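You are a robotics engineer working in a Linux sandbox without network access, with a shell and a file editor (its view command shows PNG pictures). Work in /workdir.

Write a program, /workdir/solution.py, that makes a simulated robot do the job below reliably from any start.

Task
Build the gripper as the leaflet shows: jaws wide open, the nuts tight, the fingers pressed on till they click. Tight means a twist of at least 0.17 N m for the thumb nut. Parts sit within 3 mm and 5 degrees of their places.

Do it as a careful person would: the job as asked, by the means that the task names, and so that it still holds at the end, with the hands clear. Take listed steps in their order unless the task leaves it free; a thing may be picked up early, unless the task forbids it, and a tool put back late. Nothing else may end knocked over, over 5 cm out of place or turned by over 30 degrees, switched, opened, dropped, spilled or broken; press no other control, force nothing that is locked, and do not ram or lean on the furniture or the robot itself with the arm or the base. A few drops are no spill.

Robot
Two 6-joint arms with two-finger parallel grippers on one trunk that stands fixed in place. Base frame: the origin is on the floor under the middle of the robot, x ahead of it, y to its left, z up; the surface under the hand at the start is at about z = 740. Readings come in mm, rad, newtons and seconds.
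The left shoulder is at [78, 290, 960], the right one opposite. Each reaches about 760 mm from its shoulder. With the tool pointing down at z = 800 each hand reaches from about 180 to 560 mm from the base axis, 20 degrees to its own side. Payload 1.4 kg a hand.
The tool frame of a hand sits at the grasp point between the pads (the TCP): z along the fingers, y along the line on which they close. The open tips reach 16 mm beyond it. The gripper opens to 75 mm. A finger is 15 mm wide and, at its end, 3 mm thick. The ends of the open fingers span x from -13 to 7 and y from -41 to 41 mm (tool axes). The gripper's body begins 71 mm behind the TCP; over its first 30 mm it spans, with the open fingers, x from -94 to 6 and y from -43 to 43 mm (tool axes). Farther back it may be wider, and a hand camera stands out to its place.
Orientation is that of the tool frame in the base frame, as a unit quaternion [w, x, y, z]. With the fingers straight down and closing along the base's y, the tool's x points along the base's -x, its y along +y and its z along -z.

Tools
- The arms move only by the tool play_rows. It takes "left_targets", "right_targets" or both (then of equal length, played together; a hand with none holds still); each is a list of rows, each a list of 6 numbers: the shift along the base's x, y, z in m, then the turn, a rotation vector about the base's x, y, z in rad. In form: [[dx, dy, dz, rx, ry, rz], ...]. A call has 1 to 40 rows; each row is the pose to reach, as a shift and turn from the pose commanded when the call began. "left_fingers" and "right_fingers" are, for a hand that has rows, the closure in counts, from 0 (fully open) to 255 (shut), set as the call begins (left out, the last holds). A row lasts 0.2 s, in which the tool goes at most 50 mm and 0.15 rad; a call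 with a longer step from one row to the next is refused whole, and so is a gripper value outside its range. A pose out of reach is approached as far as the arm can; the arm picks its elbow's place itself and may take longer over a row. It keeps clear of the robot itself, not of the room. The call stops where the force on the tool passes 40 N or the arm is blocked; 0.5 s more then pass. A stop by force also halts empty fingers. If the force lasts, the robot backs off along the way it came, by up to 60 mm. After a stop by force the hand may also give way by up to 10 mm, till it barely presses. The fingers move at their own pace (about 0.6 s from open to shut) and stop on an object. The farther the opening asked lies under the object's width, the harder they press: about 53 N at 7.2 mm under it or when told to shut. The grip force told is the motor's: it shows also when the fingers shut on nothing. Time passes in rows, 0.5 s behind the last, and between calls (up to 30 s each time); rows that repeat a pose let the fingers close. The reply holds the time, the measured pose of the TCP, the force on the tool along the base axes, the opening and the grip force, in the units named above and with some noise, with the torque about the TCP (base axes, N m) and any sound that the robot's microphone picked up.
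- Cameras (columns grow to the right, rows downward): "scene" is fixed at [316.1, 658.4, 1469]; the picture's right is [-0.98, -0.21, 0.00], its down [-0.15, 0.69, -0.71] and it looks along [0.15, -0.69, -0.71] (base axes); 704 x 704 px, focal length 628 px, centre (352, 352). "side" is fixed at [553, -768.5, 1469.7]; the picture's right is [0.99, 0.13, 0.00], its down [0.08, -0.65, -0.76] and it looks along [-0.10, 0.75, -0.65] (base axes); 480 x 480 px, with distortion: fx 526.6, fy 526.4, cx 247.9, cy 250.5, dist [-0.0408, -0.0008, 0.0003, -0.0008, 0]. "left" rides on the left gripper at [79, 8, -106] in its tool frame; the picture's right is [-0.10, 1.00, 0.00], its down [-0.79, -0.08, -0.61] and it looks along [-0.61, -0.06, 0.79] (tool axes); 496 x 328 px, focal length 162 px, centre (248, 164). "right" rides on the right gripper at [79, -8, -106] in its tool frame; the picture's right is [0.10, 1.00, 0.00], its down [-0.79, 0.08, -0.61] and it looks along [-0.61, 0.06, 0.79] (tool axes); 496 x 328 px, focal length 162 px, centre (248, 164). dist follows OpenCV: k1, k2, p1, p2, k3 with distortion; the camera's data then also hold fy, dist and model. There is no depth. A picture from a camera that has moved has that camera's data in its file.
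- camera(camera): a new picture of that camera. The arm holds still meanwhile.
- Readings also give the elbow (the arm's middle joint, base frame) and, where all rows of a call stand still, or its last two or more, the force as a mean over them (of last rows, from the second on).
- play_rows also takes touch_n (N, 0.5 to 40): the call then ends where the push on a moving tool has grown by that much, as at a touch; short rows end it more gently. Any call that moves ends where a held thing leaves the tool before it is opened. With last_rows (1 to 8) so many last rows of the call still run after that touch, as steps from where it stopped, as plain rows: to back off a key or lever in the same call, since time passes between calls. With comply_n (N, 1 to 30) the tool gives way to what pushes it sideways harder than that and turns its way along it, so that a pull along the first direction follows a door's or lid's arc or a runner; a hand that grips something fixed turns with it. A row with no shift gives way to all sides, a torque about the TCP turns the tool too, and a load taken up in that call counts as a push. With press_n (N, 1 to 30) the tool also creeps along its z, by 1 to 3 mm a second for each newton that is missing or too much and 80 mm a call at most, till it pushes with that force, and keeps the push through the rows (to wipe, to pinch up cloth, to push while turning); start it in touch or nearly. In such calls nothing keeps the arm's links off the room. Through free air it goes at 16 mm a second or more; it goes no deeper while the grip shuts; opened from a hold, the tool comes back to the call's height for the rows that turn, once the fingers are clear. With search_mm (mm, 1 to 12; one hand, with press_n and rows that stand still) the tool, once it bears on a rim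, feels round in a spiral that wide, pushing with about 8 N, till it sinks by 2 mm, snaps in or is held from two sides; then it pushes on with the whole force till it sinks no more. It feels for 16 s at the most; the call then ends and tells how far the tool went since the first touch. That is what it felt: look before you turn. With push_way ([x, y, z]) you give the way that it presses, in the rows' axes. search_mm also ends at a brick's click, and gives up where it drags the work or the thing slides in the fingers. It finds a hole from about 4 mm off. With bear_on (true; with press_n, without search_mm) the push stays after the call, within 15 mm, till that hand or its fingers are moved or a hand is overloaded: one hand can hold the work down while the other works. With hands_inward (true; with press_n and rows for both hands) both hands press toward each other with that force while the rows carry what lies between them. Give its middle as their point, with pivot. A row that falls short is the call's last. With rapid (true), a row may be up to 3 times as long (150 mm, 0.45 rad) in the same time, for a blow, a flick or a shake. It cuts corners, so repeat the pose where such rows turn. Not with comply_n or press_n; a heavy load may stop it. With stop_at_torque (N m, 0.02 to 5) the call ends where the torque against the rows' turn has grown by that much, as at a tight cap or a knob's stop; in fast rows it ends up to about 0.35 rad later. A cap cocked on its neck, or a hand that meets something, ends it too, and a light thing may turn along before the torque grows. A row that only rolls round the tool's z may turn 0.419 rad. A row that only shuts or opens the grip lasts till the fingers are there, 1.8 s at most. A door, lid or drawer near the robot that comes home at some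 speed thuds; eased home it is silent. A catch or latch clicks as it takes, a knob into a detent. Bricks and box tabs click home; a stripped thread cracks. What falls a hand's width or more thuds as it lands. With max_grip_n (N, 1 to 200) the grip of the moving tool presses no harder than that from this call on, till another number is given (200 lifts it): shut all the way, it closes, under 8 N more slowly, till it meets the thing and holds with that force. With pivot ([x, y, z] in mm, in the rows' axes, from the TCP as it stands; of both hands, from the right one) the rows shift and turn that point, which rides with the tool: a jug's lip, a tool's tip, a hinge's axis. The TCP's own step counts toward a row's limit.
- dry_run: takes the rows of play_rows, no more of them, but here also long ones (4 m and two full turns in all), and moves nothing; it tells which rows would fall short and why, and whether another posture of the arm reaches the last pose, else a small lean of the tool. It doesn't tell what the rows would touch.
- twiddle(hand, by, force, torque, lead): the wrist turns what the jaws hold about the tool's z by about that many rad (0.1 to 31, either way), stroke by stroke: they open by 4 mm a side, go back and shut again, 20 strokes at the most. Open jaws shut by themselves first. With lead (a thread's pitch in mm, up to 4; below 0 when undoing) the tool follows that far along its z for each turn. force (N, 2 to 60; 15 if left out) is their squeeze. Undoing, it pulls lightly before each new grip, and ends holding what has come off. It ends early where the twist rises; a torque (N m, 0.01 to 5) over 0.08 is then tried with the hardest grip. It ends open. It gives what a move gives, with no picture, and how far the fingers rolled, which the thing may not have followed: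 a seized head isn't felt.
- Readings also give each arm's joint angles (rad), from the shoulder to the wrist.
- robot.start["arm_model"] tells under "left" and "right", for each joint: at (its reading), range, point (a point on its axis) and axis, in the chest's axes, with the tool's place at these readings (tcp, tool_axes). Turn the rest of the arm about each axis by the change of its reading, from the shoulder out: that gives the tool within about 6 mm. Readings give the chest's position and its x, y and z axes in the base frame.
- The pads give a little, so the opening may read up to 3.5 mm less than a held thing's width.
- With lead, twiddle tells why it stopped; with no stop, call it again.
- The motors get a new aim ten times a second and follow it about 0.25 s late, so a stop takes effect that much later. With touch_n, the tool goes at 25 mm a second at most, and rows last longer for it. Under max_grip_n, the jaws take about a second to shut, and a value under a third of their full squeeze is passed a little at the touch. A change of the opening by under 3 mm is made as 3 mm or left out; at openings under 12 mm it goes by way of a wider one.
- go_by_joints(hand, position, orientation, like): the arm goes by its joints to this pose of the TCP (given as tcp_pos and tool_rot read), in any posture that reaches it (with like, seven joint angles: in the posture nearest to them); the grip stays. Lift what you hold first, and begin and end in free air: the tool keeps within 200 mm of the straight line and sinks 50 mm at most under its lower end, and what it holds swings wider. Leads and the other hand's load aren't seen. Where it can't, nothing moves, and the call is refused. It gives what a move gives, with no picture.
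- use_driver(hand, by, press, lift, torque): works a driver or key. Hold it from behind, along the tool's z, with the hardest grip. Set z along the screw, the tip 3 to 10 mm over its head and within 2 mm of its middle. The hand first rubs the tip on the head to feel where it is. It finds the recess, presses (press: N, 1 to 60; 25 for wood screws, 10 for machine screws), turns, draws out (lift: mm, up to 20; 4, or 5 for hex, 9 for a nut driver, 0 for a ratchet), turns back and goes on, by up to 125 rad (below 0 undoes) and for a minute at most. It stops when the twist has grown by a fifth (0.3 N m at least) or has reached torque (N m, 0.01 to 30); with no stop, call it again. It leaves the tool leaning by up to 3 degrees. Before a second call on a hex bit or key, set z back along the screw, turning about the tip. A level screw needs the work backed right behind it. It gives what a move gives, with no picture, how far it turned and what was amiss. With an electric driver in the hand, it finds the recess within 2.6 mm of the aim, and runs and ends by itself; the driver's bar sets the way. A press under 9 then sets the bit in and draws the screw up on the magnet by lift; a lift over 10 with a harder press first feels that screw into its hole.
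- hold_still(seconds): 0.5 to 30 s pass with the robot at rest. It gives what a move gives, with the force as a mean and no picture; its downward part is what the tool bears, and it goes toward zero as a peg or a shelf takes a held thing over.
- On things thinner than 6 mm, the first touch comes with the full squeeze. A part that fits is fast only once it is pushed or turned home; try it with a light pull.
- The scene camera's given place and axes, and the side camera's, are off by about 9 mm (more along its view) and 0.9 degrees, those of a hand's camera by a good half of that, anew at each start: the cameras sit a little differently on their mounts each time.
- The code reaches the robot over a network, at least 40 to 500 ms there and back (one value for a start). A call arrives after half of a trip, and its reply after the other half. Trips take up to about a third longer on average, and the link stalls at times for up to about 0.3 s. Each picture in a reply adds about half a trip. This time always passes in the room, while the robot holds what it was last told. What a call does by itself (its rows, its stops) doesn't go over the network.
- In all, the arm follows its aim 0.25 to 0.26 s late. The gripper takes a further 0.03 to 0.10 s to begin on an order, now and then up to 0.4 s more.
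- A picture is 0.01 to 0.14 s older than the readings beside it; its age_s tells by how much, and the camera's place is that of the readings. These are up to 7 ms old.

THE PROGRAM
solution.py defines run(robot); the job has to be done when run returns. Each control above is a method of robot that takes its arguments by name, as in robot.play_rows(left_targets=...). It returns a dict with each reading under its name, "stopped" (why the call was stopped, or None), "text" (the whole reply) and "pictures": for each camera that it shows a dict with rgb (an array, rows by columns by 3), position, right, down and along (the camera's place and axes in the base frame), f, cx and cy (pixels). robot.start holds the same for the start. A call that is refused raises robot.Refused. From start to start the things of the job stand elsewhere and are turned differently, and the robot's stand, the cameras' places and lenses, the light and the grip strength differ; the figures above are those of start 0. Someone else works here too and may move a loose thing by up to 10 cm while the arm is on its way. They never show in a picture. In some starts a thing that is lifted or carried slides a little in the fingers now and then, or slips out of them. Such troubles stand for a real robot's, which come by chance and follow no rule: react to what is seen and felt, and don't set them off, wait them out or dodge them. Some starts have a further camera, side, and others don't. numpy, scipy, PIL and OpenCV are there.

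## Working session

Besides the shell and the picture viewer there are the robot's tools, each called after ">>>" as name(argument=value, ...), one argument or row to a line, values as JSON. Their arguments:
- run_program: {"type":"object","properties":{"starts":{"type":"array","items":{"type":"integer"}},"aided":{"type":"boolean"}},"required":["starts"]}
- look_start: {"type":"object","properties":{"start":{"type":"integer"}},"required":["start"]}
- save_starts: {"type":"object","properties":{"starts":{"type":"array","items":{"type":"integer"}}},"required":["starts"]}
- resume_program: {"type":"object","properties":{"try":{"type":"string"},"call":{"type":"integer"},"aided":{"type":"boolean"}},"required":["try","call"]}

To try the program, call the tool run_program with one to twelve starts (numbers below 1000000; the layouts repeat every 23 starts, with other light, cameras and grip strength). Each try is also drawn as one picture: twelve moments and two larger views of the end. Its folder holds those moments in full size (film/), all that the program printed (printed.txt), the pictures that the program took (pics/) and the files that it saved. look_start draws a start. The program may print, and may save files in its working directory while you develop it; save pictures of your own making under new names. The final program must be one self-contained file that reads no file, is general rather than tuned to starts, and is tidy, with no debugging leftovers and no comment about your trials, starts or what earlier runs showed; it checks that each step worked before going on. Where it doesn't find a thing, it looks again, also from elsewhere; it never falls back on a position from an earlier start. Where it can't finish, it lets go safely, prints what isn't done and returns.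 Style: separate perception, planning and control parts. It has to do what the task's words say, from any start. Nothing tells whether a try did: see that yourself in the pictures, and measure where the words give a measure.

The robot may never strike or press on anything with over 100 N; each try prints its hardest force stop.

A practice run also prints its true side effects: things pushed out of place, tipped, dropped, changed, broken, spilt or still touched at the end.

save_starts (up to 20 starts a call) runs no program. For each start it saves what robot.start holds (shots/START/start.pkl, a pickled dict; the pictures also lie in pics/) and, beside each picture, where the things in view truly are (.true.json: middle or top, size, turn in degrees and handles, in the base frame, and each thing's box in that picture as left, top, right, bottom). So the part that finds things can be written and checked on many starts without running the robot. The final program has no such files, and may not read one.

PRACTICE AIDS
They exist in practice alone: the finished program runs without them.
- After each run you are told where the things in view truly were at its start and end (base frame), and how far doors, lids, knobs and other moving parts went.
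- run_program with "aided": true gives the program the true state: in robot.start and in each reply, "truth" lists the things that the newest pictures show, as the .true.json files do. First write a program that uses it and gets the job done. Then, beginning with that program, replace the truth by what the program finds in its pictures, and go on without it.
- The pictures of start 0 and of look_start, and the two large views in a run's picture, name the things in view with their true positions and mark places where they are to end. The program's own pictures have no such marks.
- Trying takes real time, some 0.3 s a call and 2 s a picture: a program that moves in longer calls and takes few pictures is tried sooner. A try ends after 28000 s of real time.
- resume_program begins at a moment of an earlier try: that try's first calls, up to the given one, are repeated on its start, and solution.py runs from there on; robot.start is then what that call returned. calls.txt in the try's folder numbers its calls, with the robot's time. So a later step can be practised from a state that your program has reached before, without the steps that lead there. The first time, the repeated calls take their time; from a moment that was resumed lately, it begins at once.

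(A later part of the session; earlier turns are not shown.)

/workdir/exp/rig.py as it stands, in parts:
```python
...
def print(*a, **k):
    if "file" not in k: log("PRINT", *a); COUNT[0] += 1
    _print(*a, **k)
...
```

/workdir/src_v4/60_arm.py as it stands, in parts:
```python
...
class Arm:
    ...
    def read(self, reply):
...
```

```bash
cd /workdir; cat src/75_fitting.py
```

```text
# ======================================================================================
# Control, part 3: fitting parts to the palm.
# ======================================================================================

# Heights over its seat at which a part rests if it is not in line, below which it has entered, and at which it is clear of everything.
ENTRY = {"wheel": (11.8, 8.3, 31), "pinion": (13.5, 10, 20), "rack": (12, 8.5, 30), "keeper": (15.6, 12, 25),
         "nut": (9.0, 7.3, 16), "finger": (14.9, 11.4, 20), "pad": (22.2, 20.6, 28)}
DITHER = [(0, 0, 0), (1.1, 0, 0), (-1.1, 0, 0), (0, 1.1, 0), (0, -1.1, 0), (1.9, 0, 0), (-1.9, 0, 0), (0, 1.9, 0), (0, -1.9, 0)]
PECKS = 10
HARDEST_PUSH, HAND_GIVE = 31.0, 0.2  # N, and mm per N by which the hand is higher than it reads
STROKE, THREAD_PITCH, THREAD_LENGTH, NUT_GAPE = 1.8, 1.0, 5.5, 31.0
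NUT_TWIST, WRIST_FRICTION = 0.27, 0.065  # N m; the task asks for 0.17


class Fitter(Handler):
    def aim(self, place):
        """Look at the held part and its place. Gives the palm's pose and the place as it suits the parts around it."""
        world, load = self.world, self.load
        picture = load.arm.picture()
        palm = self.see_palm(load.arm, picture)
        self.see_load(picture)
        keep("both", picture, load.arm, world.bodies() + [load.body()], seen=palm)
        kind = load.part.kind
        if kind == "rack":
            mate = ([part for part in world.fitted if part.kind == "rack"] or [part for part in world.fitted if part.kind == "pinion"])[0]
            found = world.see_fitted(picture, palm, mate, [load.body()]).pose
            x = travel_of(found) if mate.kind == "rack" else 6.3 + wrap(2.7 - 15 * wrap(heading(found[:, 0]), 30 * DEG), TOOTH_PITCH)
            log("rack x", x)
            place = pose((min(x, RACK_STOP - 0.7) * np.sign(place[1, 3]), *place[1:3, 3]), place[:3, :3])
        elif kind in BEARERS:
            bearer, offset = BEARERS[kind]
            host = min((part for part in world.fitted if part.kind == bearer), key=lambda part: gap(part.pose @ offset, place))
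            fit = world.see_fitted(picture, palm, host, [load.body()])
            if fit.good(0.3):
                place, host.pose = fit.pose @ inverse(host.pose) @ place, fit.pose
        return palm, place

    def height_over(self, seat):
        return (inverse(seat) @ self.load.body()[1])[2, 3]

    def pecks(self, place):
        """Come down on the place again and again, aiming anew after each miss. Yields the place and its seat when the held part may have entered."""
        load, arm = self.load, self.load.arm
        rim, entered, clear = ENTRY[load.part.kind]
        self.hover(arm, raised(load.tool_for(self.world.palm @ place), clear + 14))
        palm, place = self.aim(place)
        if load.has_slid:
            raise Trouble(f"the {load.part.kind} has slid in the jaws")
        radial = rot_z(heading(arm.tool()[:3, 3] - shoulder(arm.side)))
        dithers = itertools.cycle(np.array(DITHER) @ radial.T)
        drift, dither = -0.7 * radial[:, 0], next(dithers)
        for _ in range(PECKS):
            target = load.tool_for(raised(shifted(palm @ place, dither), rim))
            self.check(arm.land(shifted(target, -drift), clear - rim, beyond=arm.overtravel()), arm)
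            drift += 0.5 * np.clip(displacement(target, arm.tool())[:3], -3, 3) * (1, 1, 0)
            log("peck", displacement(place, inverse(palm) @ load.body()[1]) * (1, 1, 1, 57, 57, 57), arm.force, drift @ radial)
            if self.height_over(palm @ place) > rim - 6:
                palm, place = self.aim(place)
                log("seen", displacement(place, inverse(palm) @ load.body()[1]) * (1, 1, 1, 57, 57, 57))
            seat = palm @ place
            height = self.height_over(seat)
            if entered <= height < rim + 3:
                # On the rim its height is known, and that tells the depth which the picture leaves in doubt.
                sight = seat[:3, 3] + UP * rim - apply(arm.tool(), arm.mount[:3, 3])
                palm = shifted(palm, 0.6 * sight * (height - rim) / sight[2])
            centred = gap(shifted(palm @ place, dither), load.body()[1]) < 0.9
            if height < entered or centred and load.part.kind == "pad":
                yield place, seat
            if centred:
                dither = next(dithers)

    def lower(self, seat, push):
        """Bring the held part straight down to its seat with a push of so many N. Tells how far above it ends."""
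        arm = self.load.arm
        path = arm.line(raised(arm.tool(), -np.clip(self.height_over(seat), 0, 12)), step=5)
        pushes = list(np.linspace(arm.pushing or 4, push, len(path) + 1)) + [push]
        self.check(arm.follow(path + path[-1:] * 2, pushes=pushes), arm)
        log("lowered", push, displacement(seat, self.load.body()[1]) * (1, 1, 1, 57, 57, 57), arm.force)
        return self.height_over(seat)

    def settle(self, place, seat):
        """With the held part at the mouth of its place: get it so far on that it stays. Tells whether that worked."""
        load, arm, kind = self.load, self.load.arm, self.load.part.kind
        if kind == "nut":
            self.check(self.turn(arm, load.body()[1][:3, 3], arm.tool(), STROKE - arm.joints[5], 6), arm)
            seat = self.aim(place)[0] @ place
            log("first turn", displacement(seat, load.body()[1]) * (1, 1, 1, 57, 57, 57), arm.force, arm.torque)
            return gap(seat, load.body()[1]) < 3 and self.height_over(seat) < ENTRY[kind][0] - 0.7
        deep = ENTRY[kind][0] - 7 if kind in BEARERS else 2.5
        return any(self.lower(seat, push) < deep for push in (6, 11))

    def insert(self, place):
        """Fit the held part at a place in the palm's frame."""
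        load, arm, part = self.load, self.load.arm, self.load.part
        if part.kind == "nut":
            copies = np.array([place @ turn for turn in SYMMETRIES["nut"]])
            place = copies[np.nanargmin(np.abs(arm.solve(load.tool_for(self.world.palm @ copies))[:, 5] + STROKE - 0.3))]
        arm.clicks = 0
        for place, seat in self.pecks(place):
            if self.settle(place, seat):
                break
        else:
            arm.shunned.append(arm.tool())
            part.efforts += 1
            if part.kind in ("nut", "pad") and part.efforts % (1 if part.kind in self.world.strayed else 2) == 0:
                load.pose = load.pose @ flipped(part.kind)
            raise Trouble(f"the {part.kind} did not enter")
        part.pose, part.efforts = raised(place, THREAD_LENGTH * (part.kind == "nut")), 0
        self.world.fitted.append(part)
        if part.kind in BEARERS:
            self.press_home(seat)
        if part.kind == "rack" and not self.world.open_places("rack"):
            self.push_out(part)
        self.let_go()
        self.verify(arm, part)

    def press_home(self, seat):
        """Push the held finger down until it clicks, or the held pad until it sinks no more."""
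        arm, part, heights = self.load.arm, self.load.part, [np.inf] * 2
        part.efforts += 1
        joints = arm.solve(raised(arm.tool(), -max(self.height_over(seat), 0)))
        for push in range(12, 50, 4):
            if arm.clicks or heights[-1] < 2 and heights[-3] - heights[-1] < 1 and part.kind == "pad" and arm.force[2] > 18:
                break
            if arm.force[2] > HARDEST_PUSH or gap(seat, self.load.body()[1]) > 9 or not arm.push(push, joints):
                break
            heights.append(self.height_over(seat) + HAND_GIVE * arm.force[2])
            log("press", push, displacement(seat, self.load.body()[1]) * (1, 1, 1, 57, 57, 57), arm.force, heights[-1], arm.clicks)
        part.fast = arm.clicks > 0 or min(heights) < 2.5 and (part.kind == "pad" or part.efforts > 2)

    def take_fitted(self, part, steepest):
        """Shut the jaws on a part that is on the palm."""
        now = self.world.palm @ part.pose
        move = best_move(self.arms, self.terrain(part), Part(part.kind, now), Goals([now], steepest))
        if move is None:
            raise Trouble(f"the {part.kind} on the palm cannot be gripped")
        self.take(part, Move(move.cost, move.arm, Grip(inverse(now) @ move.start @ move.grip.tool, move.grip.width, 0), now))
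        return move.arm

    def press_again(self, part):
        arm = self.take_fitted(part, FITTING_TILT[part.kind])
        bearer, offset = BEARERS[part.kind]
        part.pose = min((host.pose @ offset for host in self.world.fitted if host.kind == bearer), key=lambda place: gap(place, part.pose))
        arm.clicks = 0
        self.lower(self.world.palm @ part.pose, 6)
        self.press_home(self.world.palm @ part.pose)
        self.let_go()
        self.verify(arm, part)

    def push_out(self, rack):
        """With the jaws on a rack or on what it bears: slide it to its stop."""
        arm, palm = self.load.arm, self.world.palm
        way = palm[:3, 0] * np.sign(rack.pose[1, 3]) * (RACK_STOP + 1.5 - travel_of(rack.pose))
        arm.relax()
        path = arm.line(shifted(arm.tool(), way), step=1.5)
        self.check(arm.follow(path + path[-1:]), arm)
        for each in self.world.fitted:
            if each.kind == "rack":
                self.world.slide_rack(each, RACK_STOP - 0.3)

    def widen(self):
        """Open the built gripper's jaws by sliding a rack, or the finger on it, to its stop."""
        fitted = self.world.fitted
        rack = min((part for part in fitted if part.kind == "rack"), key=lambda rack: travel_of(rack.pose))
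        handle = next((part for part in fitted if part.kind == "finger" and part.pose[0, 3] * rack.pose[1, 3] > 0), rack)
        arm = self.take_fitted(handle, FITTING_TILT["wheel"])
        self.push_out(rack)
        self.let_go()
        self.verify(arm, handle)

    def inspect(self, arm, picture, part):
        """The fit of a part on the palm. The picture also tells how far out the racks are."""
        world = self.world
        palm = self.see_palm(arm, picture)
        for rack in (each for each in world.fitted if each.kind == "rack"):
            fit = world.see_fitted(picture, palm, rack)
            if fit.good(0.35, 30):
                world.slide_rack(rack, travel_of(fit.pose))
        keep("verify", picture, arm, world.bodies(), seen=palm)
        return world.see_fitted(picture, palm, part, slack=3)

    def verify(self, arm, part):
        """With the hand above a part that was fitted: see that it sits at its place, if need be from another side too."""
        def amiss(fit):
            return fit.share > 0.3 and (fit.likeness < 0.3 or not fit.good(0.45 if part.kind == "nut" else 0.6, 0))

        arm.set_jaws(WIDEST)
        fit = self.inspect(arm, arm.picture(), part)
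        if amiss(fit):
            picture = self.view(arm, apply(self.world.palm @ part.pose, part.shape.middle), 170, 0, -math.copysign(1.2, arm.joints[5]))
            fit = self.inspect(arm, picture, part) if picture else fit
        if amiss(fit) and (fit.likeness < 0.3 or part.kind not in ("nut", *BEARERS)):
            self.world.lose(part, (self.world.palm @ part.pose)[:3, 3])
            raise Trouble(f"the {part.kind} is not at its place")
        if part.kind == "pad" and part.efforts < 4 and fit.pose[2, 3] - part.pose[2, 3] > 2.2:
            part.pose, part.fast = fit.pose, False

    def turn(self, arm, centre, start, angle, push, **options):
        """Turn the tool from `start` clockwise about the vertical through `centre`."""
        shares = np.linspace(0, 1, 2 + int(abs(angle) / (0.25 if options.get("rapid") else 0.135)))[1:]
        path = arm.reachable([pose(centre, rot_z(-angle * share)) @ pose(-centre) @ start for share in shares])
        return arm.follow(path + path[-1:], pushes=[push] * (len(path) + 1), **options)

    def over_nut(self, arm, nut, roll):
        """The tool pose at which the tips of the jaws hold a nut by the upper part of its rim."""
        return tool_at(arm.side, (self.world.palm @ nut.pose)[:3, 3] + UP * (JAW_TIP[2] + 7), 0, roll) @ pose((1, 0, 0))

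    def leave_nut(self, arm):
        if arm.pushing > 9:
            arm.push(4)
        arm.follow([arm.resting()] * 2, NUT_GAPE, max_grip_n=200)
        arm.get_in_step()

    def regrip(self, arm, nut, roll, squeeze, push):
        """Open the jaws around a nut, roll back, shut them and press down. Gives the tool's pose."""
        start, centre = self.over_nut(arm, nut, roll), (self.world.palm @ nut.pose)[:3, 3]
        angle = wrap(heading(self.over_nut(arm, nut, 0)[:, 0]) - heading(arm.tool()[:, 0])) - roll
        if arm.opening < NUT_GAPE - 4:
            self.leave_nut(arm)
        if abs(angle) > 0.1:
            self.check(self.turn(arm, centre, self.over_nut(arm, nut, roll + angle), -angle, 0, rapid=True), arm)
        log("back", displacement(start, arm.tool()) * (1, 1, 1, 57, 57, 57))
        self.check(arm.follow([arm.solve(start)] * 8, 0, [0] * 4 + [push / 2] + [push] * 3, max_grip_n=squeeze), arm)
        missed_before, nut.missed = nut.missed, abs(arm.opening + PAD_GIVE - 2 * nut.shape.high[0]) > 3
        if nut.missed:
            if missed_before:
                self.world.lose(nut, centre)
            raise Trouble("the jaws did not shut on the nut")
        return start

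    def tighten(self, arm, nut, push):
        """Turn a nut on in small steps. Tells whether it then resisted with the twist that is wanted."""
        start, centre, twists = self.regrip(arm, nut, -1.0, 200, push), (self.world.palm @ nut.pose)[:3, 3], [0.0] * 8
        for angle in np.arange(0.08, 2.0, 0.08):
            self.check(self.turn(arm, centre, pose(centre, rot_z(0.08 - angle)) @ pose(-centre) @ start, 0.08, push), arm)
            twists.append(arm.torque[2] - WRIST_FRICTION)
            now, before = np.mean(twists[-2:]), np.mean(twists[-8:-4])
            # A twist that is high but rises no more means that the palm turns along.
            if now > NUT_TWIST or before > 0.12 and np.mean(twists[-4:]) < before + 0.01:
                break
        log("twists", np.array(twists[8:]), displacement(start, arm.tool())[:3], arm.force)
        return now > NUT_TWIST

    def screw(self, nut):
        """Run a nut down its stud, a few strokes between two looks, and tighten it when it meets the keeper."""
        world, seat = self.world, PLACES["nut"][0][2, 3]
        arm = min(self.arms, key=lambda arm: norm((world.palm @ nut.pose)[:2, 3] - shoulder(arm.side)[:2]))
        self.hover(arm, raised(self.over_nut(arm, nut, -STROKE), 25), WIDEST)
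        fit = self.inspect(arm, arm.picture(), nut)
        if fit.share > 0.3 and fit.likeness < 0.3 or nut.efforts > 17 and fit.good(0.6) and fit.pose[2, 3] > seat + 2.5:
            world.lose(nut, (world.palm @ nut.pose)[:3, 3])
            raise Trouble("the nut is not on its thread")
        self.check(arm.land(self.over_nut(arm, nut, -STROKE), clear=12, opening=NUT_GAPE), arm)
        for _ in range(6):
            nut.efforts += 1
            start = self.regrip(arm, nut, -STROKE, 25, 7)
            free = self.turn(arm, (world.palm @ nut.pose)[:3, 3], start, 2 * STROKE, 7, stop_at_torque=0.15)
            log("stroke", nut.pose[2, 3], displacement(start, arm.tool())[:3], arm.force, arm.torque, arm.opening)
            nut.pose[2, 3] = max(seat, nut.pose[2, 3] - THREAD_PITCH * STROKE / math.pi)
            if not free:
                nut.trials += 1
                nut.fast = self.tighten(arm, nut, min(9 + 3 * nut.trials, 21))
                break
        self.leave_nut(arm)
        self.rise(arm)
        if nut.fast:
            nut.pose[2, 3] = seat
            self.verify(arm, nut)
```

```bash
cd /workdir; cat src/80_job.py; cat dev.py; cat ed.py; cat lg.sh; cat rig.py 2>/dev/null | head -120
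```

```text
# ======================================================================================
# The job: find the kit, bring the palm within reach, and follow the leaflet.
# ======================================================================================

WIDE_OPEN = RACK_STOP - 1.8
PATIENCE = {"palm": 20, "wheel": 40, "pinion": 20, "rack": 30, "keeper": 30, "nut": 60, "finger": 36, "pad": 30, "jaws": 8}


class Builder(Fitter):
    def __init__(self, robot):
        super().__init__(robot)
        self.palm_known = self.palm_placed = False
        self.patience, self.vain_searches, self.in_hand_last = dict(PATIENCE), 0, None

    def get_ready(self):
        for arm in self.arms:
            self.park(arm)
            arm.mount = fit_mount(arm)

    def pictures(self, near=None, palm_too=False):
        """Ever more pictures of the table: of a likely place, by the scene camera, of the palm, and of all the rest."""
        if near is not None:
            yield from self.views_of(np.r_[near[:2], TABLE_Z + 10], 200)
        yield self.scene()
        if palm_too:
            yield from self.views_of(self.world.palm[:3, 3] + DECK * UP, 170)
        yield from self.sweep(near)

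    def locate_palm(self):
        """Search for the palm, and calibrate both arms and the scene camera on it."""
        world = self.world
        for picture in self.pictures():
            fit = find_palm(picture, world.assembly())
            log("find palm", fit.agreement, fit.samples, fit.pose[:3, 3])
            keep("findpalm", picture, None, [(PALM, fit.pose)])
            if fit.good(0.5, 60):
                world.calibration.move_palm(fit.pose)
                if self.calibrate_all():
                    return
        raise Trouble("the palm is not found")

    def calibrate_all(self):
        world = self.world
        arms = sorted(self.arms, key=lambda arm: norm(world.palm[:3, 3] - shoulder(arm.side)))
        self.palm_known = any([self.calibrate(arm, CALIBRATION_VIEWS) > 2 for arm in arms])
        if self.palm_known:
            picture = self.scene()
            fit = find_palm(picture, world.assembly(), near=world.palm)
            log("scene palm", fit.agreement, fit.samples, displacement(fit.pose, world.palm) * (1, 1, 1, 57, 57, 57))
            if fit.good(0.5, 60) and gap(fit.pose, world.palm) < 60:
                self.scene_correction = world.palm @ inverse(fit.pose) @ self.scene_correction
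        return self.palm_known

    def look_for(self, kinds, near=None, perched_too=True):
        """Look over the table until all the parts of these kinds are known."""
        world = self.world
        for picture in self.pictures(near, perched_too):
            if picture.arm and picture.usable(picture.project(world.palm[:3, 3]), 60) and norm((picture.camera - world.palm)[:3, 3]) < 260:
                world.see_palm(picture.arm, picture)
            world.see_loose(picture)
            for kind in kinds:
                if perched_too and picture.arm and world.known(kind) < COUNTS[kind]:
                    world.see_perched(picture, kind)
            keep("look", picture, picture.arm, world.bodies())
            if all(world.known(kind) >= COUNTS[kind] for kind in kinds):
                break
        else:
            self.vain_searches += 1
        log("inventory", {kind: sum(part.kind == kind for part in world.loose) for kind in COUNTS}, self.vain_searches)

    def carry(self, part, move):
        log("==", part.kind, move.arm.name, move.cost, "tilt", [round(math.degrees(math.acos(-0.99999 * (at @ move.grip.tool)[2, 2]))) for at in (move.start, move.goal)], move.grip.width, move.start[:3, 3], move.goal[:3, 3])
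        self.in_hand_last = part
        self.take(part, move)
        self.rise(move.arm)

    def plan_aside(self, part, reserved=()):
        places = resting_places(Terrain(self.world.bodies(part) + list(reserved)), part.kind, {0, part.rest()[0]})
        return best_move(self.arms, self.terrain(part), part, Goals(places.reshape(-1, 4, 4))) if len(places) else None

    def move_aside(self, part, reserved=()):
        """Bring a part to a free spot."""
        move = self.plan_aside(part, reserved)
        if move is None:
            return self.free(part)
        self.carry(part, move)
        self.put_down(move.goal)

    def free(self, part):
        """For a part that no grip suits: drag it, or else take away a neighbour."""
        plan = plan_drag(self.arms, self.terrain(part), part)
        if plan:
            log("== drag", part.kind, plan.arm.name, part.middle(), plan.shift)
            self.in_hand_last = part
            return self.drag(part, plan)
        for other in sorted(self.world.loose, key=lambda other: norm(other.middle() - part.middle()))[1:4]:
            move = self.plan_aside(other, [(PALM, pose(part.middle() * (1, 1, 0) + UP * TABLE_Z))])
            if move:
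                self.carry(other, move)
                return self.put_down(move.goal)
        self.world.forget(part)
        raise Trouble(f"the {part.kind} cannot be reached")

    def place_palm(self):
        """One step towards having the palm where a hand can work straight down on all of it."""
        world = self.world
        if not self.palm_known:
            self.locate_palm()
            self.look_for(COUNTS, perched_too=False)
        palm = Part("palm", world.palm)
        for site, in_the_way in itertools.islice(sites(world), 200):
            if gap(site, palm.pose) < 1 or not world.open_places("pinion"):
                self.palm_placed = True
                return
            terrain = Terrain([body for body in world.bodies(palm) if all(body[1] is not part.pose for part in in_the_way)])
            move = best_move(self.arms, terrain, palm, Goals([site, site @ HALF_TURN]))
            if move and in_the_way:
                return self.move_aside(in_the_way[0], [(PALM, site)])
            if move:
                self.carry(palm, move)
                self.put_down(move.goal)
                self.calibrate_all()
                return
        raise Trouble("the palm cannot be brought within reach")

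    def advance(self, kind):
        """Bring one part of a kind to its place, or a move nearer to that."""
        world = self.world
        for part in world.loose:
            if part.perched:
                return self.move_aside(part)
        for part in world.fitted:
            if not part.fast:
                return self.screw(part) if part.kind == "nut" else self.press_again(part)
        if not any(part.kind == kind for part in world.loose):
            return self.look_for([kind])
        parts = sorted((part for part in world.loose if part.kind == kind),
                       key=lambda part: (part.missed, part is not self.in_hand_last, min(norm(part.middle() - shoulder(side)) for side in (1, -1))))
        palm = world.palm
        for part in parts:
            move, final = plan_move(self.arms, self.terrain(part), part, [palm @ place for place in world.open_places(kind)])
            if move:
                self.carry(part, move)
                return self.insert(inverse(palm) @ move.goal) if final else self.put_down(move.goal)
        self.free(parts[0])

    def set_aside(self):
        """Leave the held part on a free spot of the table, upright if the grip allows."""
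        load, kind, terrain = self.load, self.load.part.kind, self.terrain()
        places = resting_places(terrain, kind, range(1 if kind == "keeper" else len(RESTS[kind]))).reshape(-1, 4, 4)
        costs = Goals(places, costs=5 * (1 - places[:, 2, 2])).leaving_costs(load.arm, terrain, kind, [load.grip()])
        if np.isfinite(costs.min()):
            return self.put_down(places[costs.argmin()])
        # No resting pose suits the way it hangs: it is let go just over the table, and looked for anew.
        spot = min(places[:, :3, 3], key=lambda spot: norm(spot[:2] - (440, 300 * load.arm.side)))
        tool = tool_at(load.arm.side, spot)
        tool = raised(tool, TABLE_Z - apply(tool, np.r_[load.points(), JAW_POINTS])[:, 2].min())
        self.hover(load.arm, raised(tool, 35))
        self.check(load.arm.land(tool, beyond=0.7 * load.arm.overtravel()), load.arm)
        self.let_go()
        self.world.lose(load.part, spot)

    def recover(self):
        """After a trouble: get the hands empty and clear."""
        world, load = self.world, self.load
        if load and (load.slipped_out() or load.part in world.fitted):
            self.load, load.arm.weight = None, 0
            if load.part not in world.fitted:
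                world.lose(load.part, load.body()[1][:3, 3])
        for arm in self.arms:
            if arm.tool()[0, 3] > 200:
                arm.relax()
                if not self.load:
                    arm.set_jaws(arm.opening + 9, max_grip_n=200)
                if arm.tool()[2, 3] < TABLE_Z + 120:
                    self.rise(arm)
        if self.load:
            self.set_aside()
        if world.missing.pop("palm", None) is not None or self.palm_misses > 1:
            self.palm_known, self.palm_placed, self.palm_misses = False, False, 0

    def to_do(self):
        """The steps of the leaflet that are not done yet, in their order."""
        fitted = self.world.fitted
        steps = ["palm"] * (not self.palm_placed)
        steps += [kind for kind, count in COUNTS.items() if sum(part.kind == kind and part.fast for part in fitted) < count]
        if "rack" not in steps and any(part.kind == "rack" and travel_of(part.pose) < WIDE_OPEN for part in fitted):
            steps.insert(0, "jaws")
        return steps

    def work(self):
        upset = False
        while self.to_do() and self.patience[self.to_do()[0]] and self.vain_searches < 5:
            step = self.to_do()[0]
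            checkpoint(self)
            self.patience[step] -= 1
            try:
                if upset:
                    self.recover()
                elif self.world.missing and self.palm_known:
                    kind, place = self.world.missing.popitem()
                    self.look_for([kind], place)
                elif step == "palm":
                    self.place_palm()
                elif step == "jaws":
                    self.widen()
                else:
                    self.advance(step)
                upset = False
            except Replan:
                log("REPLAN")
                upset = self.load is not None
            except (Trouble, self.robot.Refused, ValueError, IndexError) as trouble:
                log("TROUBLE", traceback.format_exc()[-700:] if isinstance(trouble, (ValueError, IndexError)) else "")
                print(f"Trouble with the {step}: {trouble}")
                upset = True
        self.finish()

    def finish(self):
        for _ in range(3):
            try:
                self.recover()
                break
            except (Trouble, Replan, self.robot.Refused) as trouble:
                print(f"Trouble while letting go: {trouble}")
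        for arm in self.arms:
            self.park(arm)
        print("Not done: " + ", ".join(self.to_do()) if self.to_do() else "The gripper is built.")


def run(robot):
    builder = Builder(robot)
    builder.get_ready()
    builder.work()
import glob,pickle,json,sys
def source(upto='99',skip=()):
    return ''.join(open(f).read() for f in sorted(glob.glob('/workdir/src/[0-9]*.py')) if f.split('/')[-1][:2]<=upto and f.split('/')[-1][:2] not in skip)
for _f in sorted(glob.glob('/workdir/src/[0-9]*.py')): exec(compile(open(_f).read(),_f,'exec'))
np.set_printoptions(precision=2,suppress=True,linewidth=200)
def log(*a): print(*a)
import tools
from tools import sheet,bright,pics
def given(p): return pose(p['position'],np.array([p['right'],p['down'],p['along']]).T)
def draw(pic,bodies,others=(),fx=4,box=None,pad=12,creases=True,gamma=.7):
    o=Outline(pic,bodies,others,creases)
    if box is None:
        px=np.concatenate([pic.project(apply(f,s.corners)) for s,f in bodies])
        H,W=pic.free.shape
        x0,y0=np.clip(px.min(0)-pad,0,[W-20,H-20]).astype(int);x1,y1=np.clip(px.max(0)+pad,[x0+20,y0+20],[W,H]).astype(int)
    else: x0,y0,x1,y1=box
    if fx>50: fx=fx/max(x1-x0,y1-y0)
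    im=cv2.resize(bright(pic.rgb[y0:y1,x0:x1],gamma),None,fx=fx,fy=fx,interpolation=cv2.INTER_CUBIC)
    for p,c in zip(o.pixels,o.contour):
        u=((p-[x0,y0]+.5)*fx-.5)*16
        cv2.circle(im,(int(u[0]),int(u[1])),18,(255,255,255) if c else (0,0,255),-1,cv2.LINE_AA,4)
    return im
def keep(*a,**k): pass
def checkpoint(*a): pass
def rundir(run): return sorted(glob.glob(f'/workdir/runs/{run}*'))[-1] if not run.startswith('/') else run
class Shots:
    def __init__(s,run): s.S=pickle.load(open(rundir(run)+'/log.pkl','rb'))['shots']
    def __len__(s): return len(s.S)
    def __getitem__(s,i):
        d=dict(s.S[i]);d['rgb']=cv2.imdecode(d['png'],1);p=Picture(d,d['camera'])
        if d['hand']: p.hand=hand_bodies(*d['hand'])
        d['pic']=p;d['B']=[(SH_[k],f) for k,f in d['bodies']];return d
shots=Shots
def calls(run): return pickle.load(open(rundir(run)+'/log.pkl','rb'))['log']
SH_=dict(SHAPES,stand=STAND)
class _Robot:
    class Refused(Exception): pass
class _Loader(pickle.Unpickler):
    def persistent_load(s,p): return _Robot if p[0]=='robot' else SH_[p[1]] if p[0]=='shape' else globals()[p[1]]
def state(run,n): return _Loader(open(f'{rundir(run)}/states/{n}.pkl','rb')).load()
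def listing(w):
    print('palm',w.palm[:3,3],round(heading(w.palm[:,0])/DEG),'stand',None if w.stand is None else (w.stand[:3,3],round(heading(w.stand[:,0])/DEG)))
    for p in w.loose: print(' ',p.kind,p.middle(),p.rest()[0],round(heading(p.pose[:,0])/DEG),'missed'*int(p.missed),'perched'*int(p.perched))
def sub(f,a,b,n=1):
    s=open('/workdir/src/'+f).read(); assert s.count(a)>=1,(f,a)
    assert n!=1 or s.count(a)==1,(f,a,s.count(a))
    open('/workdir/src/'+f,'w').write(s.replace(a,b))
def cut(f,start,end,new=''):
    s=open('/workdir/src/'+f).read(); i=s.index(start); j=s.index(end,i) if end else len(s); open('/workdir/src/'+f,'w').write(s[:i]+new+s[j:]); return s[i:j]
#!/bin/bash
# lg.sh run from to [exclude regex]
awk -v a=$2 -v b=$3 '$1>=a && $1<=b' $(ls -d runs/$1*|tail -1)/full.txt | grep -vE "^ *[0-9]+ (${4:-hover|palm|back|fitted rack}) " | sed -E 's/np\.float(64|32)//g; s/ +/ /g; s/\[ /[/g; s/ \]/]/g' | cut -c1-${W:-140}
```

```bash
cd /workdir; ls src; cat build.py; cat t33.py; cat t51.py; nproc
```

```text
10_geometry.py
20_shape.py
30_parts.py
35_kinematics.py
40_vision.py
45_detect.py
50_world.py
55_plan.py
60_arm.py
70_skills.py
75_fitting.py
80_job.py
"""build.py            final file;   build.py dev [state.pkl] ['extra code']   with the logging rig"""
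import sys,glob,re
src=''.join(open(f).read() for f in sorted(glob.glob('/workdir/src/[0-9]*.py')))
if sys.argv[1:]:
    src+=open('/workdir/exp/rig.py').read()
    for a in sys.argv[2:]: src+=f'RESUME = {"/workdir/"+a!r}\n' if a.endswith('.pkl') else open(a).read() if a.endswith('.py') else a+'\n'
else: src=re.sub(r'^ *(log|keep|checkpoint)\(.*\n','',src,flags=re.M)
compile(src,'solution.py','exec');open('/workdir/solution.py','w').write(src);print(len(src.splitlines()),'lines')
# offline planner walk-through on saved layouts
from dev import *
import time,fake
def tilt(T): return round(math.degrees(math.acos(-T[2,2]*.99999)))
for i in map(int,sys.argv[1:]):
    r=fake.Fake(i);arms=[Arm(r,n) for n in SIDES];W=World(arms);t0=time.time();out=[]
    for k,p in pickle.load(open(f'v/lay{i}.pkl','rb')):
        if k=='palm': W.calibration.move_palm(p)
        else: W.loose.append(Part(k,p if k!='keeper' else raised(p,749-p[2,3])))
    for p in W.loose: p.lay(p.pose)
    K=[p for p in W.loose if p.kind=='keeper'];W.stand=pose((*(K[0].pose[:2,3]+K[1].pose[:2,3])/2,740),K[0].pose[:3,:3])
    palm=Part('palm',W.palm)
    for n,(site,blk) in enumerate(sites(W)):
        if gap(site,W.palm)<1: out.append('stay');break
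        T=Terrain([b for b in W.bodies(palm) if not any(b[1] is p.pose for p in blk)])
        m=best_move(arms,T,palm,Goals([site,site@HALF_TURN]))
        if m:
            out.append(f'site#{n}{site[:2,3]}{heading(site[:,0])/DEG:.0f} {m.arm.name[0]}{tilt(m.start@m.grip.tool)}')
            for p in blk:
                mm=best_move(arms,Terrain(W.bodies(p)),p,Goals(resting_places(Terrain(W.bodies(p)+[(PALM,site)]),p.kind,[p.rest()[0]]).reshape(-1,4,4)))
                out.append('~'+p.kind[:3]+('' if mm else 'FAIL'))
                if mm: p.pose=mm.goal
            W.calibration.move_palm(site);break
    for kind in COUNTS:
        n=0
        while W.open_places(kind) and n<14:
            n+=1;seats=[W.palm@s for s in W.open_places(kind)];move=None
            parts=sorted((p for p in W.loose if p.kind==kind),key=lambda p:min(norm(p.middle()-shoulder(s)) for s in(1,-1))-1000*getattr(p,'relayed',0))
            for part in parts:
                T=Terrain(W.bodies(part))
                move,final=plan_move(arms,T,part,seats)
                if move: break
            if not move:
                if not parts: out.append('none '+kind);break
                part=parts[0];d=plan_drag(arms,Terrain(W.bodies(part)),part)
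                if not d:
                    T=Terrain(W.bodies(part));out.append(f'NO {kind} {part.middle()} stages {len(list(stages(arms,T,kind,seats)))} {[s[:2,3] for s in seats]}');break
                tip=apply(d.tool,JAW_TIP);out.append(f'DRAG{kind[:3]}[t{tilt(d.tool)} r{d.arm.solve(d.tool)[5]/DEG:.0f} b{norm((tip-part.middle())[:2]):.0f} z{tip[2]-740:.0f}]');part.pose=shifted(part.pose,d.shift*.9);continue
            out.append(f"{kind[0]}{'' if final else '>'}{move.arm.name[0].upper()}{tilt(move.start@move.grip.tool)}"+(f'(c{move.cost:.0f})' if move.cost>11 else '')+('' if final else f'/{tilt(move.goal@move.grip.tool)}'))
            if final: W.loose.remove(part);part.pose=inverse(W.palm)@move.goal;W.fitted.append(part)
            else: part.pose=move.goal;part.relayed=1
    print(i,' '.join(out),'%.0fs'%(time.time()-t0),flush=True)
from dev import *
def unevenness(picture, frame, others):
    shape=SHAPES['nut']
    top=pose(apply(frame,shape.middle)+UP*shape.middle[2])
    spots=apply(top,np.array([radius*turn[:3,0] for radius in (5.2,6.4,7.6,8.8) for turn in turns(24)]))
    eye=picture.camera[:3,3]
    seen=cast_rays(list(others)+picture.hand,eye,spots-eye,1.0)[0]>1
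    level=np.log(lookup(picture.rgb,picture.project(spots[seen])[None])[0].sum(1)+1)
    A=np.c_[spots[seen,:2]-top[:2,3],np.ones(seen.sum())]
    r=level-A@np.linalg.lstsq(A,level,rcond=None)[0]
    return r.std(),level.std(),seen.mean()
import re
for d in sorted(glob.glob('runs/021_start*'))+['runs/018_start7','runs/018_start22','runs/019_start3']:
    S=shots('/workdir/'+d);out=[]
    for i,s0 in enumerate(S.S):
        if s0['tag'] not in('part','look') or not s0['hand']: continue
        cam=s0['camera'];f=s0['f'];s=None
        for k,(name,fr) in enumerate(s0['bodies']):
            if name=='nut' and fr[2,3]<756 and abs(fr[2,2])>.9:
                loc=apply(inverse(cam),fr[:3,3])
                if loc[2]>0 and f/loc[2]>0.75 and norm(loc)<230 and abs(loc[0]/loc[2])<1.2 and abs(loc[1]/loc[2])<.8:
                    s=s or S[i]
                    others=s['B'][:k]+s['B'][k+1:]
                    if look_at(s['pic'],SHAPES['nut'],fr,others)[0]<.5 or look_at(s['pic'],SHAPES['nut'],fr,others)[1]<.5: continue
                    u=unevenness(s['pic'],fr,others); out.append((round(u[0]*100),i,fr[2,2]>0))
    v=sorted(o[0] for o in out); print(d[5:],len(v),'median',np.median(v),'top',[(o[0],o[1],'up' if o[2] else 'dn') for o in sorted(out)[-(22 if '54' in d or '018_start7' in d else 3):]])
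2
```

```bash
cd /workdir; cat t52.py | head -30; cat > t53.py <<'E'
import glob,re,collections,numpy as np
L=collections.defaultdict(list);S=[]
for d in sorted(glob.glob('runs/02[01]_start*')+glob.glob('runs/019_start*')):
    kind=None
    try: lines=open(d+'/full.txt').read().splitlines()
    except: continue
    for l in lines:
        w=l.split()
        if len(w)>2 and w[1]=='==': kind=w[2]
        if len(w)>2 and w[1]=='load': L[kind].append(float(w[2]));last=float(w[2])
        if len(w)>2 and w[1]=='slid?' and float(w[2])>max(.6,last+.1): S.append((d[5:],w[0],kind,last,' '.join(w[2:])))
for k,v in L.items(): print(k,len(v),np.percentile(v,[1,5,10,25,50]).round(2))
for s in S: print(*s)
E
python3 t53.py | sed -E 's/\[ /[/g' | cut -c1-130
```

```text
import re,glob,sys
for f in sorted(glob.glob(f'runs/{sys.argv[1]}_start*/full.txt')):
    kind=None;row=''
    for l in open(f):
        l=re.sub(r'\[\s*','[ ',l).replace(']',' ]');w=l.split()
        if len(w)<2: continue
        if w[1]=='==':
            if row and 'p' in row[12:]: print(f.split('/')[1][9:],row[:330])
            kind=w[2];row=f'{w[0]} {kind} w{w[8] if len(w)>8 else ""}: ' if kind==sys.argv[2] else ''
        elif row:
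            n=[float(x) for x in re.findall(r'-?\d+\.?\d*',' '.join(w[2:]))]
            if w[1]=='slid?': row+=f'S({n[0]:.2f},{n[2]:.0f},{n[4]:.0f}) '
            if w[1]=='load' and 'p' not in row[12:]: row+=f'L({n[0]:.2f},{n[3]:.1f}) '
            if w[1]=='peck': row+=f'p{n[2]:.0f} '
            if w[1]=='lowered': row+=f'l{n[3]:.0f}@{n[9]:.0f} '
            if w[1]=='press': row+=f'P{n[3]:.0f}@{n[9]:.0f} '
            if w[1]=='PRINT': row+='!! '
    if row and 'p' in row[12:]: print(f.split('/')[1][9:],row[:330])
wheel 72 [0.71 0.81 0.85 0.89 0.92]
rack 57 [0.63 0.67 0.69 0.74 0.87]
nut 318 [0.56 0.67 0.75 0.81 0.89]
pinion 23 [0.57 0.67 0.75 0.81 0.85]
keeper 36 [0.74 0.78 0.83 0.86 0.88]
finger 83 [0.28 0.38 0.46 0.72 0.89]
pad 127 [0.3  0.65 0.74 0.82 0.88]
019_start3 574 nut 0.54 0.67 54 [-1.9 0. 3.3 0. -1.2 -0. ]
021_start46 2140 pad 0.4 0.85 41 [-2.5 0.1 6.1 0.1 -0.2 -0.1]
021_start46 2460 pad 0.27 0.74 54 [3.1 -0. 3.2 0.1 0.2 -0.1]
021_start48 1773 finger 0.72 0.87 123 [0.5 0.3 -1.7 -0. -2.4 0.2]
021_start50 749 nut 0.59 0.97 61 [1.5 -0.1 11.3 -0. 0.4 0. ]
021_start50 1703 nut 0.6 0.77 53 [-1. -0.1 1.5 -0. -2.3 0. ]
021_start54 2080 nut 0.59 0.73 63 [-1.8 0. 2.7 0. -0.8 -0. ]
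021_start55 1595 finger 0.55 0.73 186 [-1.1 -0.4 19.1 -0.1 -1.2 -0.4]
021_start55 1602 finger 0.6 0.71 185 [-1.1 -0.4 19.1 -0.1 -1.2 -0.4]
021_start55 1624 finger 0.57 0.69 182 [2.2 -0.1 0.9 -0.1 -2.8 0.1]
021_start55 1866 pad 0.69 0.91 43 [-1.3 -0.1 3.8 -0. -0.1 -0. ]
021_start55 2121 pad 0.57 0.91 40 [-4.1 -0. 7.7 -0. -0.4 0. ]
021_start58 610 nut 0.61 0.73 57 [-0.4 -0. 0.3 0. -1.1 0. ]
021_start59 380 wheel 0.58 0.8 51 [1. 0. 1.6 0. -0.5 -0. ]
021_start59 722 nut 0.71 0.81 57 [-0.42 0.1 0.78 0.02 0.12 -0. ]
021_start59 931 nut 0.72 0.83 57 [-0.05 0.12 0.05 0.02 0.19 -0. ]
021_start59 2257 pad 0.29 0.91 58 [3.8 0. 0.8 -0.1 -0.7 0.1]
021_start67 2099 pad 0.74 0.87 39 [-2.9 0.1 3.9 0. -0.2 0. ]
```

```bash
cd /workdir; cat > t54.py <<'E'
import glob,re,sys,numpy as np
want=sys.argv[1]
num=lambda l:[float(x) for x in re.findall(r'-?\d+\.?\d*(?:e-?\d+)?',l[l.index('['):])]
for d in sorted(sum((glob.glob(f'runs/{r}_start*') for r in sys.argv[2:]),[])):
    kind=None;out=''
    try: lines=open(d+'/full.txt').read().splitlines()
    except: continue
    for l in lines:
        w=l.split()
        if len(w)>2 and w[1]=='==':
            kind=w[2]
            if kind==want and not out.endswith('|'): out+='|'
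        if kind!=want or len(w)<3: continue
        if w[1]=='seen': out+=' %.1f'%num(l)[2]
        if w[1]=='first': out+='T%.1f'%num(l)[2]
        if w[1]=='lowered': out+='L%.0f'%num(l)[2]
        if w[1]=='Trouble': out+='!'
    print(d[5:].replace('_start',':'),out)
E
python3 t54.py nut 020 021; python3 t54.py pad 021
```

```text
020:0 
020:12 
020:4 |
020:9 
021:46 | 10.3 7.6 7.4 7.3 7.4 7.4 7.3T5.3| 7.0T5.6| 7.0T6.6|
021:47 | 10.3 7.1T6.1| 8.9 5.9T6.0| 5.3T4.8| 10.2 10.4 10.3 10.4 10.3 7.0T6.5
021:48 | 6.7T5.4| 6.3T5.6| 6.3T6.5| 6.6T3.2
021:50 | 8.9 10.2 7.4 10.3 7.4 9.8 7.2T6.6| 6.4T6.4| 6.8T6.5| 6.5T5.5
021:51 | 7.2T5.8| 7.1T6.2| 6.3T6.5| 5.3T5.3
021:52 | 8.8 5.6T4.6| 5.8T5.8| 5.7T5.8| 6.3T6.8
021:54 | 6.7T6.5| 10.6 10.4 9.9 10.0 10.0 9.7 9.6 9.6 9.6 9.4| 7.2T6.0| 7.0T6.1| 9.4 9.3 9.1 9.0 8.8 8.7 8.6 8.5T-0.5| 9.5 9.4 9.2 9.1 8.9T-0.1| 9.6 9.4 9.2 9.1 1.5T-0.4| 9.5 9.3 9.1 9.0 8.8 8.8 8.6 8.6 8.5 8.4| 9.5 9.4 9.2 9.0T-0.6| 9.7 9.5 9.3 9.2 9.1T0.0
021:55 | 6.7T6.4| 6.2T6.2| 10.1 7.0T6.8| 7.4 10.1 7.0T6.3
021:58 | 6.2T6.2| 10.3 10.4 10.1 7.3 10.3 10.0 9.8 9.6 6.6T5.8| 6.8T6.0| 6.9T6.2
021:59 | 9.6 6.5T6.0| 7.2T5.8| 10.3 7.5 10.4 10.5 7.3 10.3 10.3 7.3T6.6| 10.2 10.2 10.3 10.0 7.2T6.0
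021:60 |
021:67 | 6.7T6.2| 7.0T5.3| 7.5 10.8 10.6 7.7 7.8 10.2 7.4 10.2 10.1 10.1| 10.3 7.4 10.2 7.6 10.2 7.2T6.0| 6.5T5.6
021:46 |
021:47 | 21.1L4| 22.1 18.3L7
021:48 | 20.8L-0|L4
021:50 | 23.8 22.0L10L6
021:51 | 22.6L13| 20.9L-1
021:52 | 22.7 22.3L12| 21.5L6
021:54 
021:55 | 19.9L19L18 19.3L18L17 18.8L17L16 18.6L17L16 17.9L17L16 17.9L16L16 17.4L16L15|
021:58 | 19.1L3| 12.2L-5
021:59 | 19.1L-1| 22.5 22.2L21L20 22.1L21L20 21.6L21L20 22.0 21.8L20L20 21.2L20L19 21.9 21.4L20L19 21.2L20L19| 22.2L-1| 21.4 20.9 20.6 20.1L19L18 19.9L19L18 19.3L18L17 19.1L18L17 18.5L17L16 18.5L17L16 18.1L17L16| 19.7L2
021:60 
021:67 | 21.4L4| 19.1L3
```

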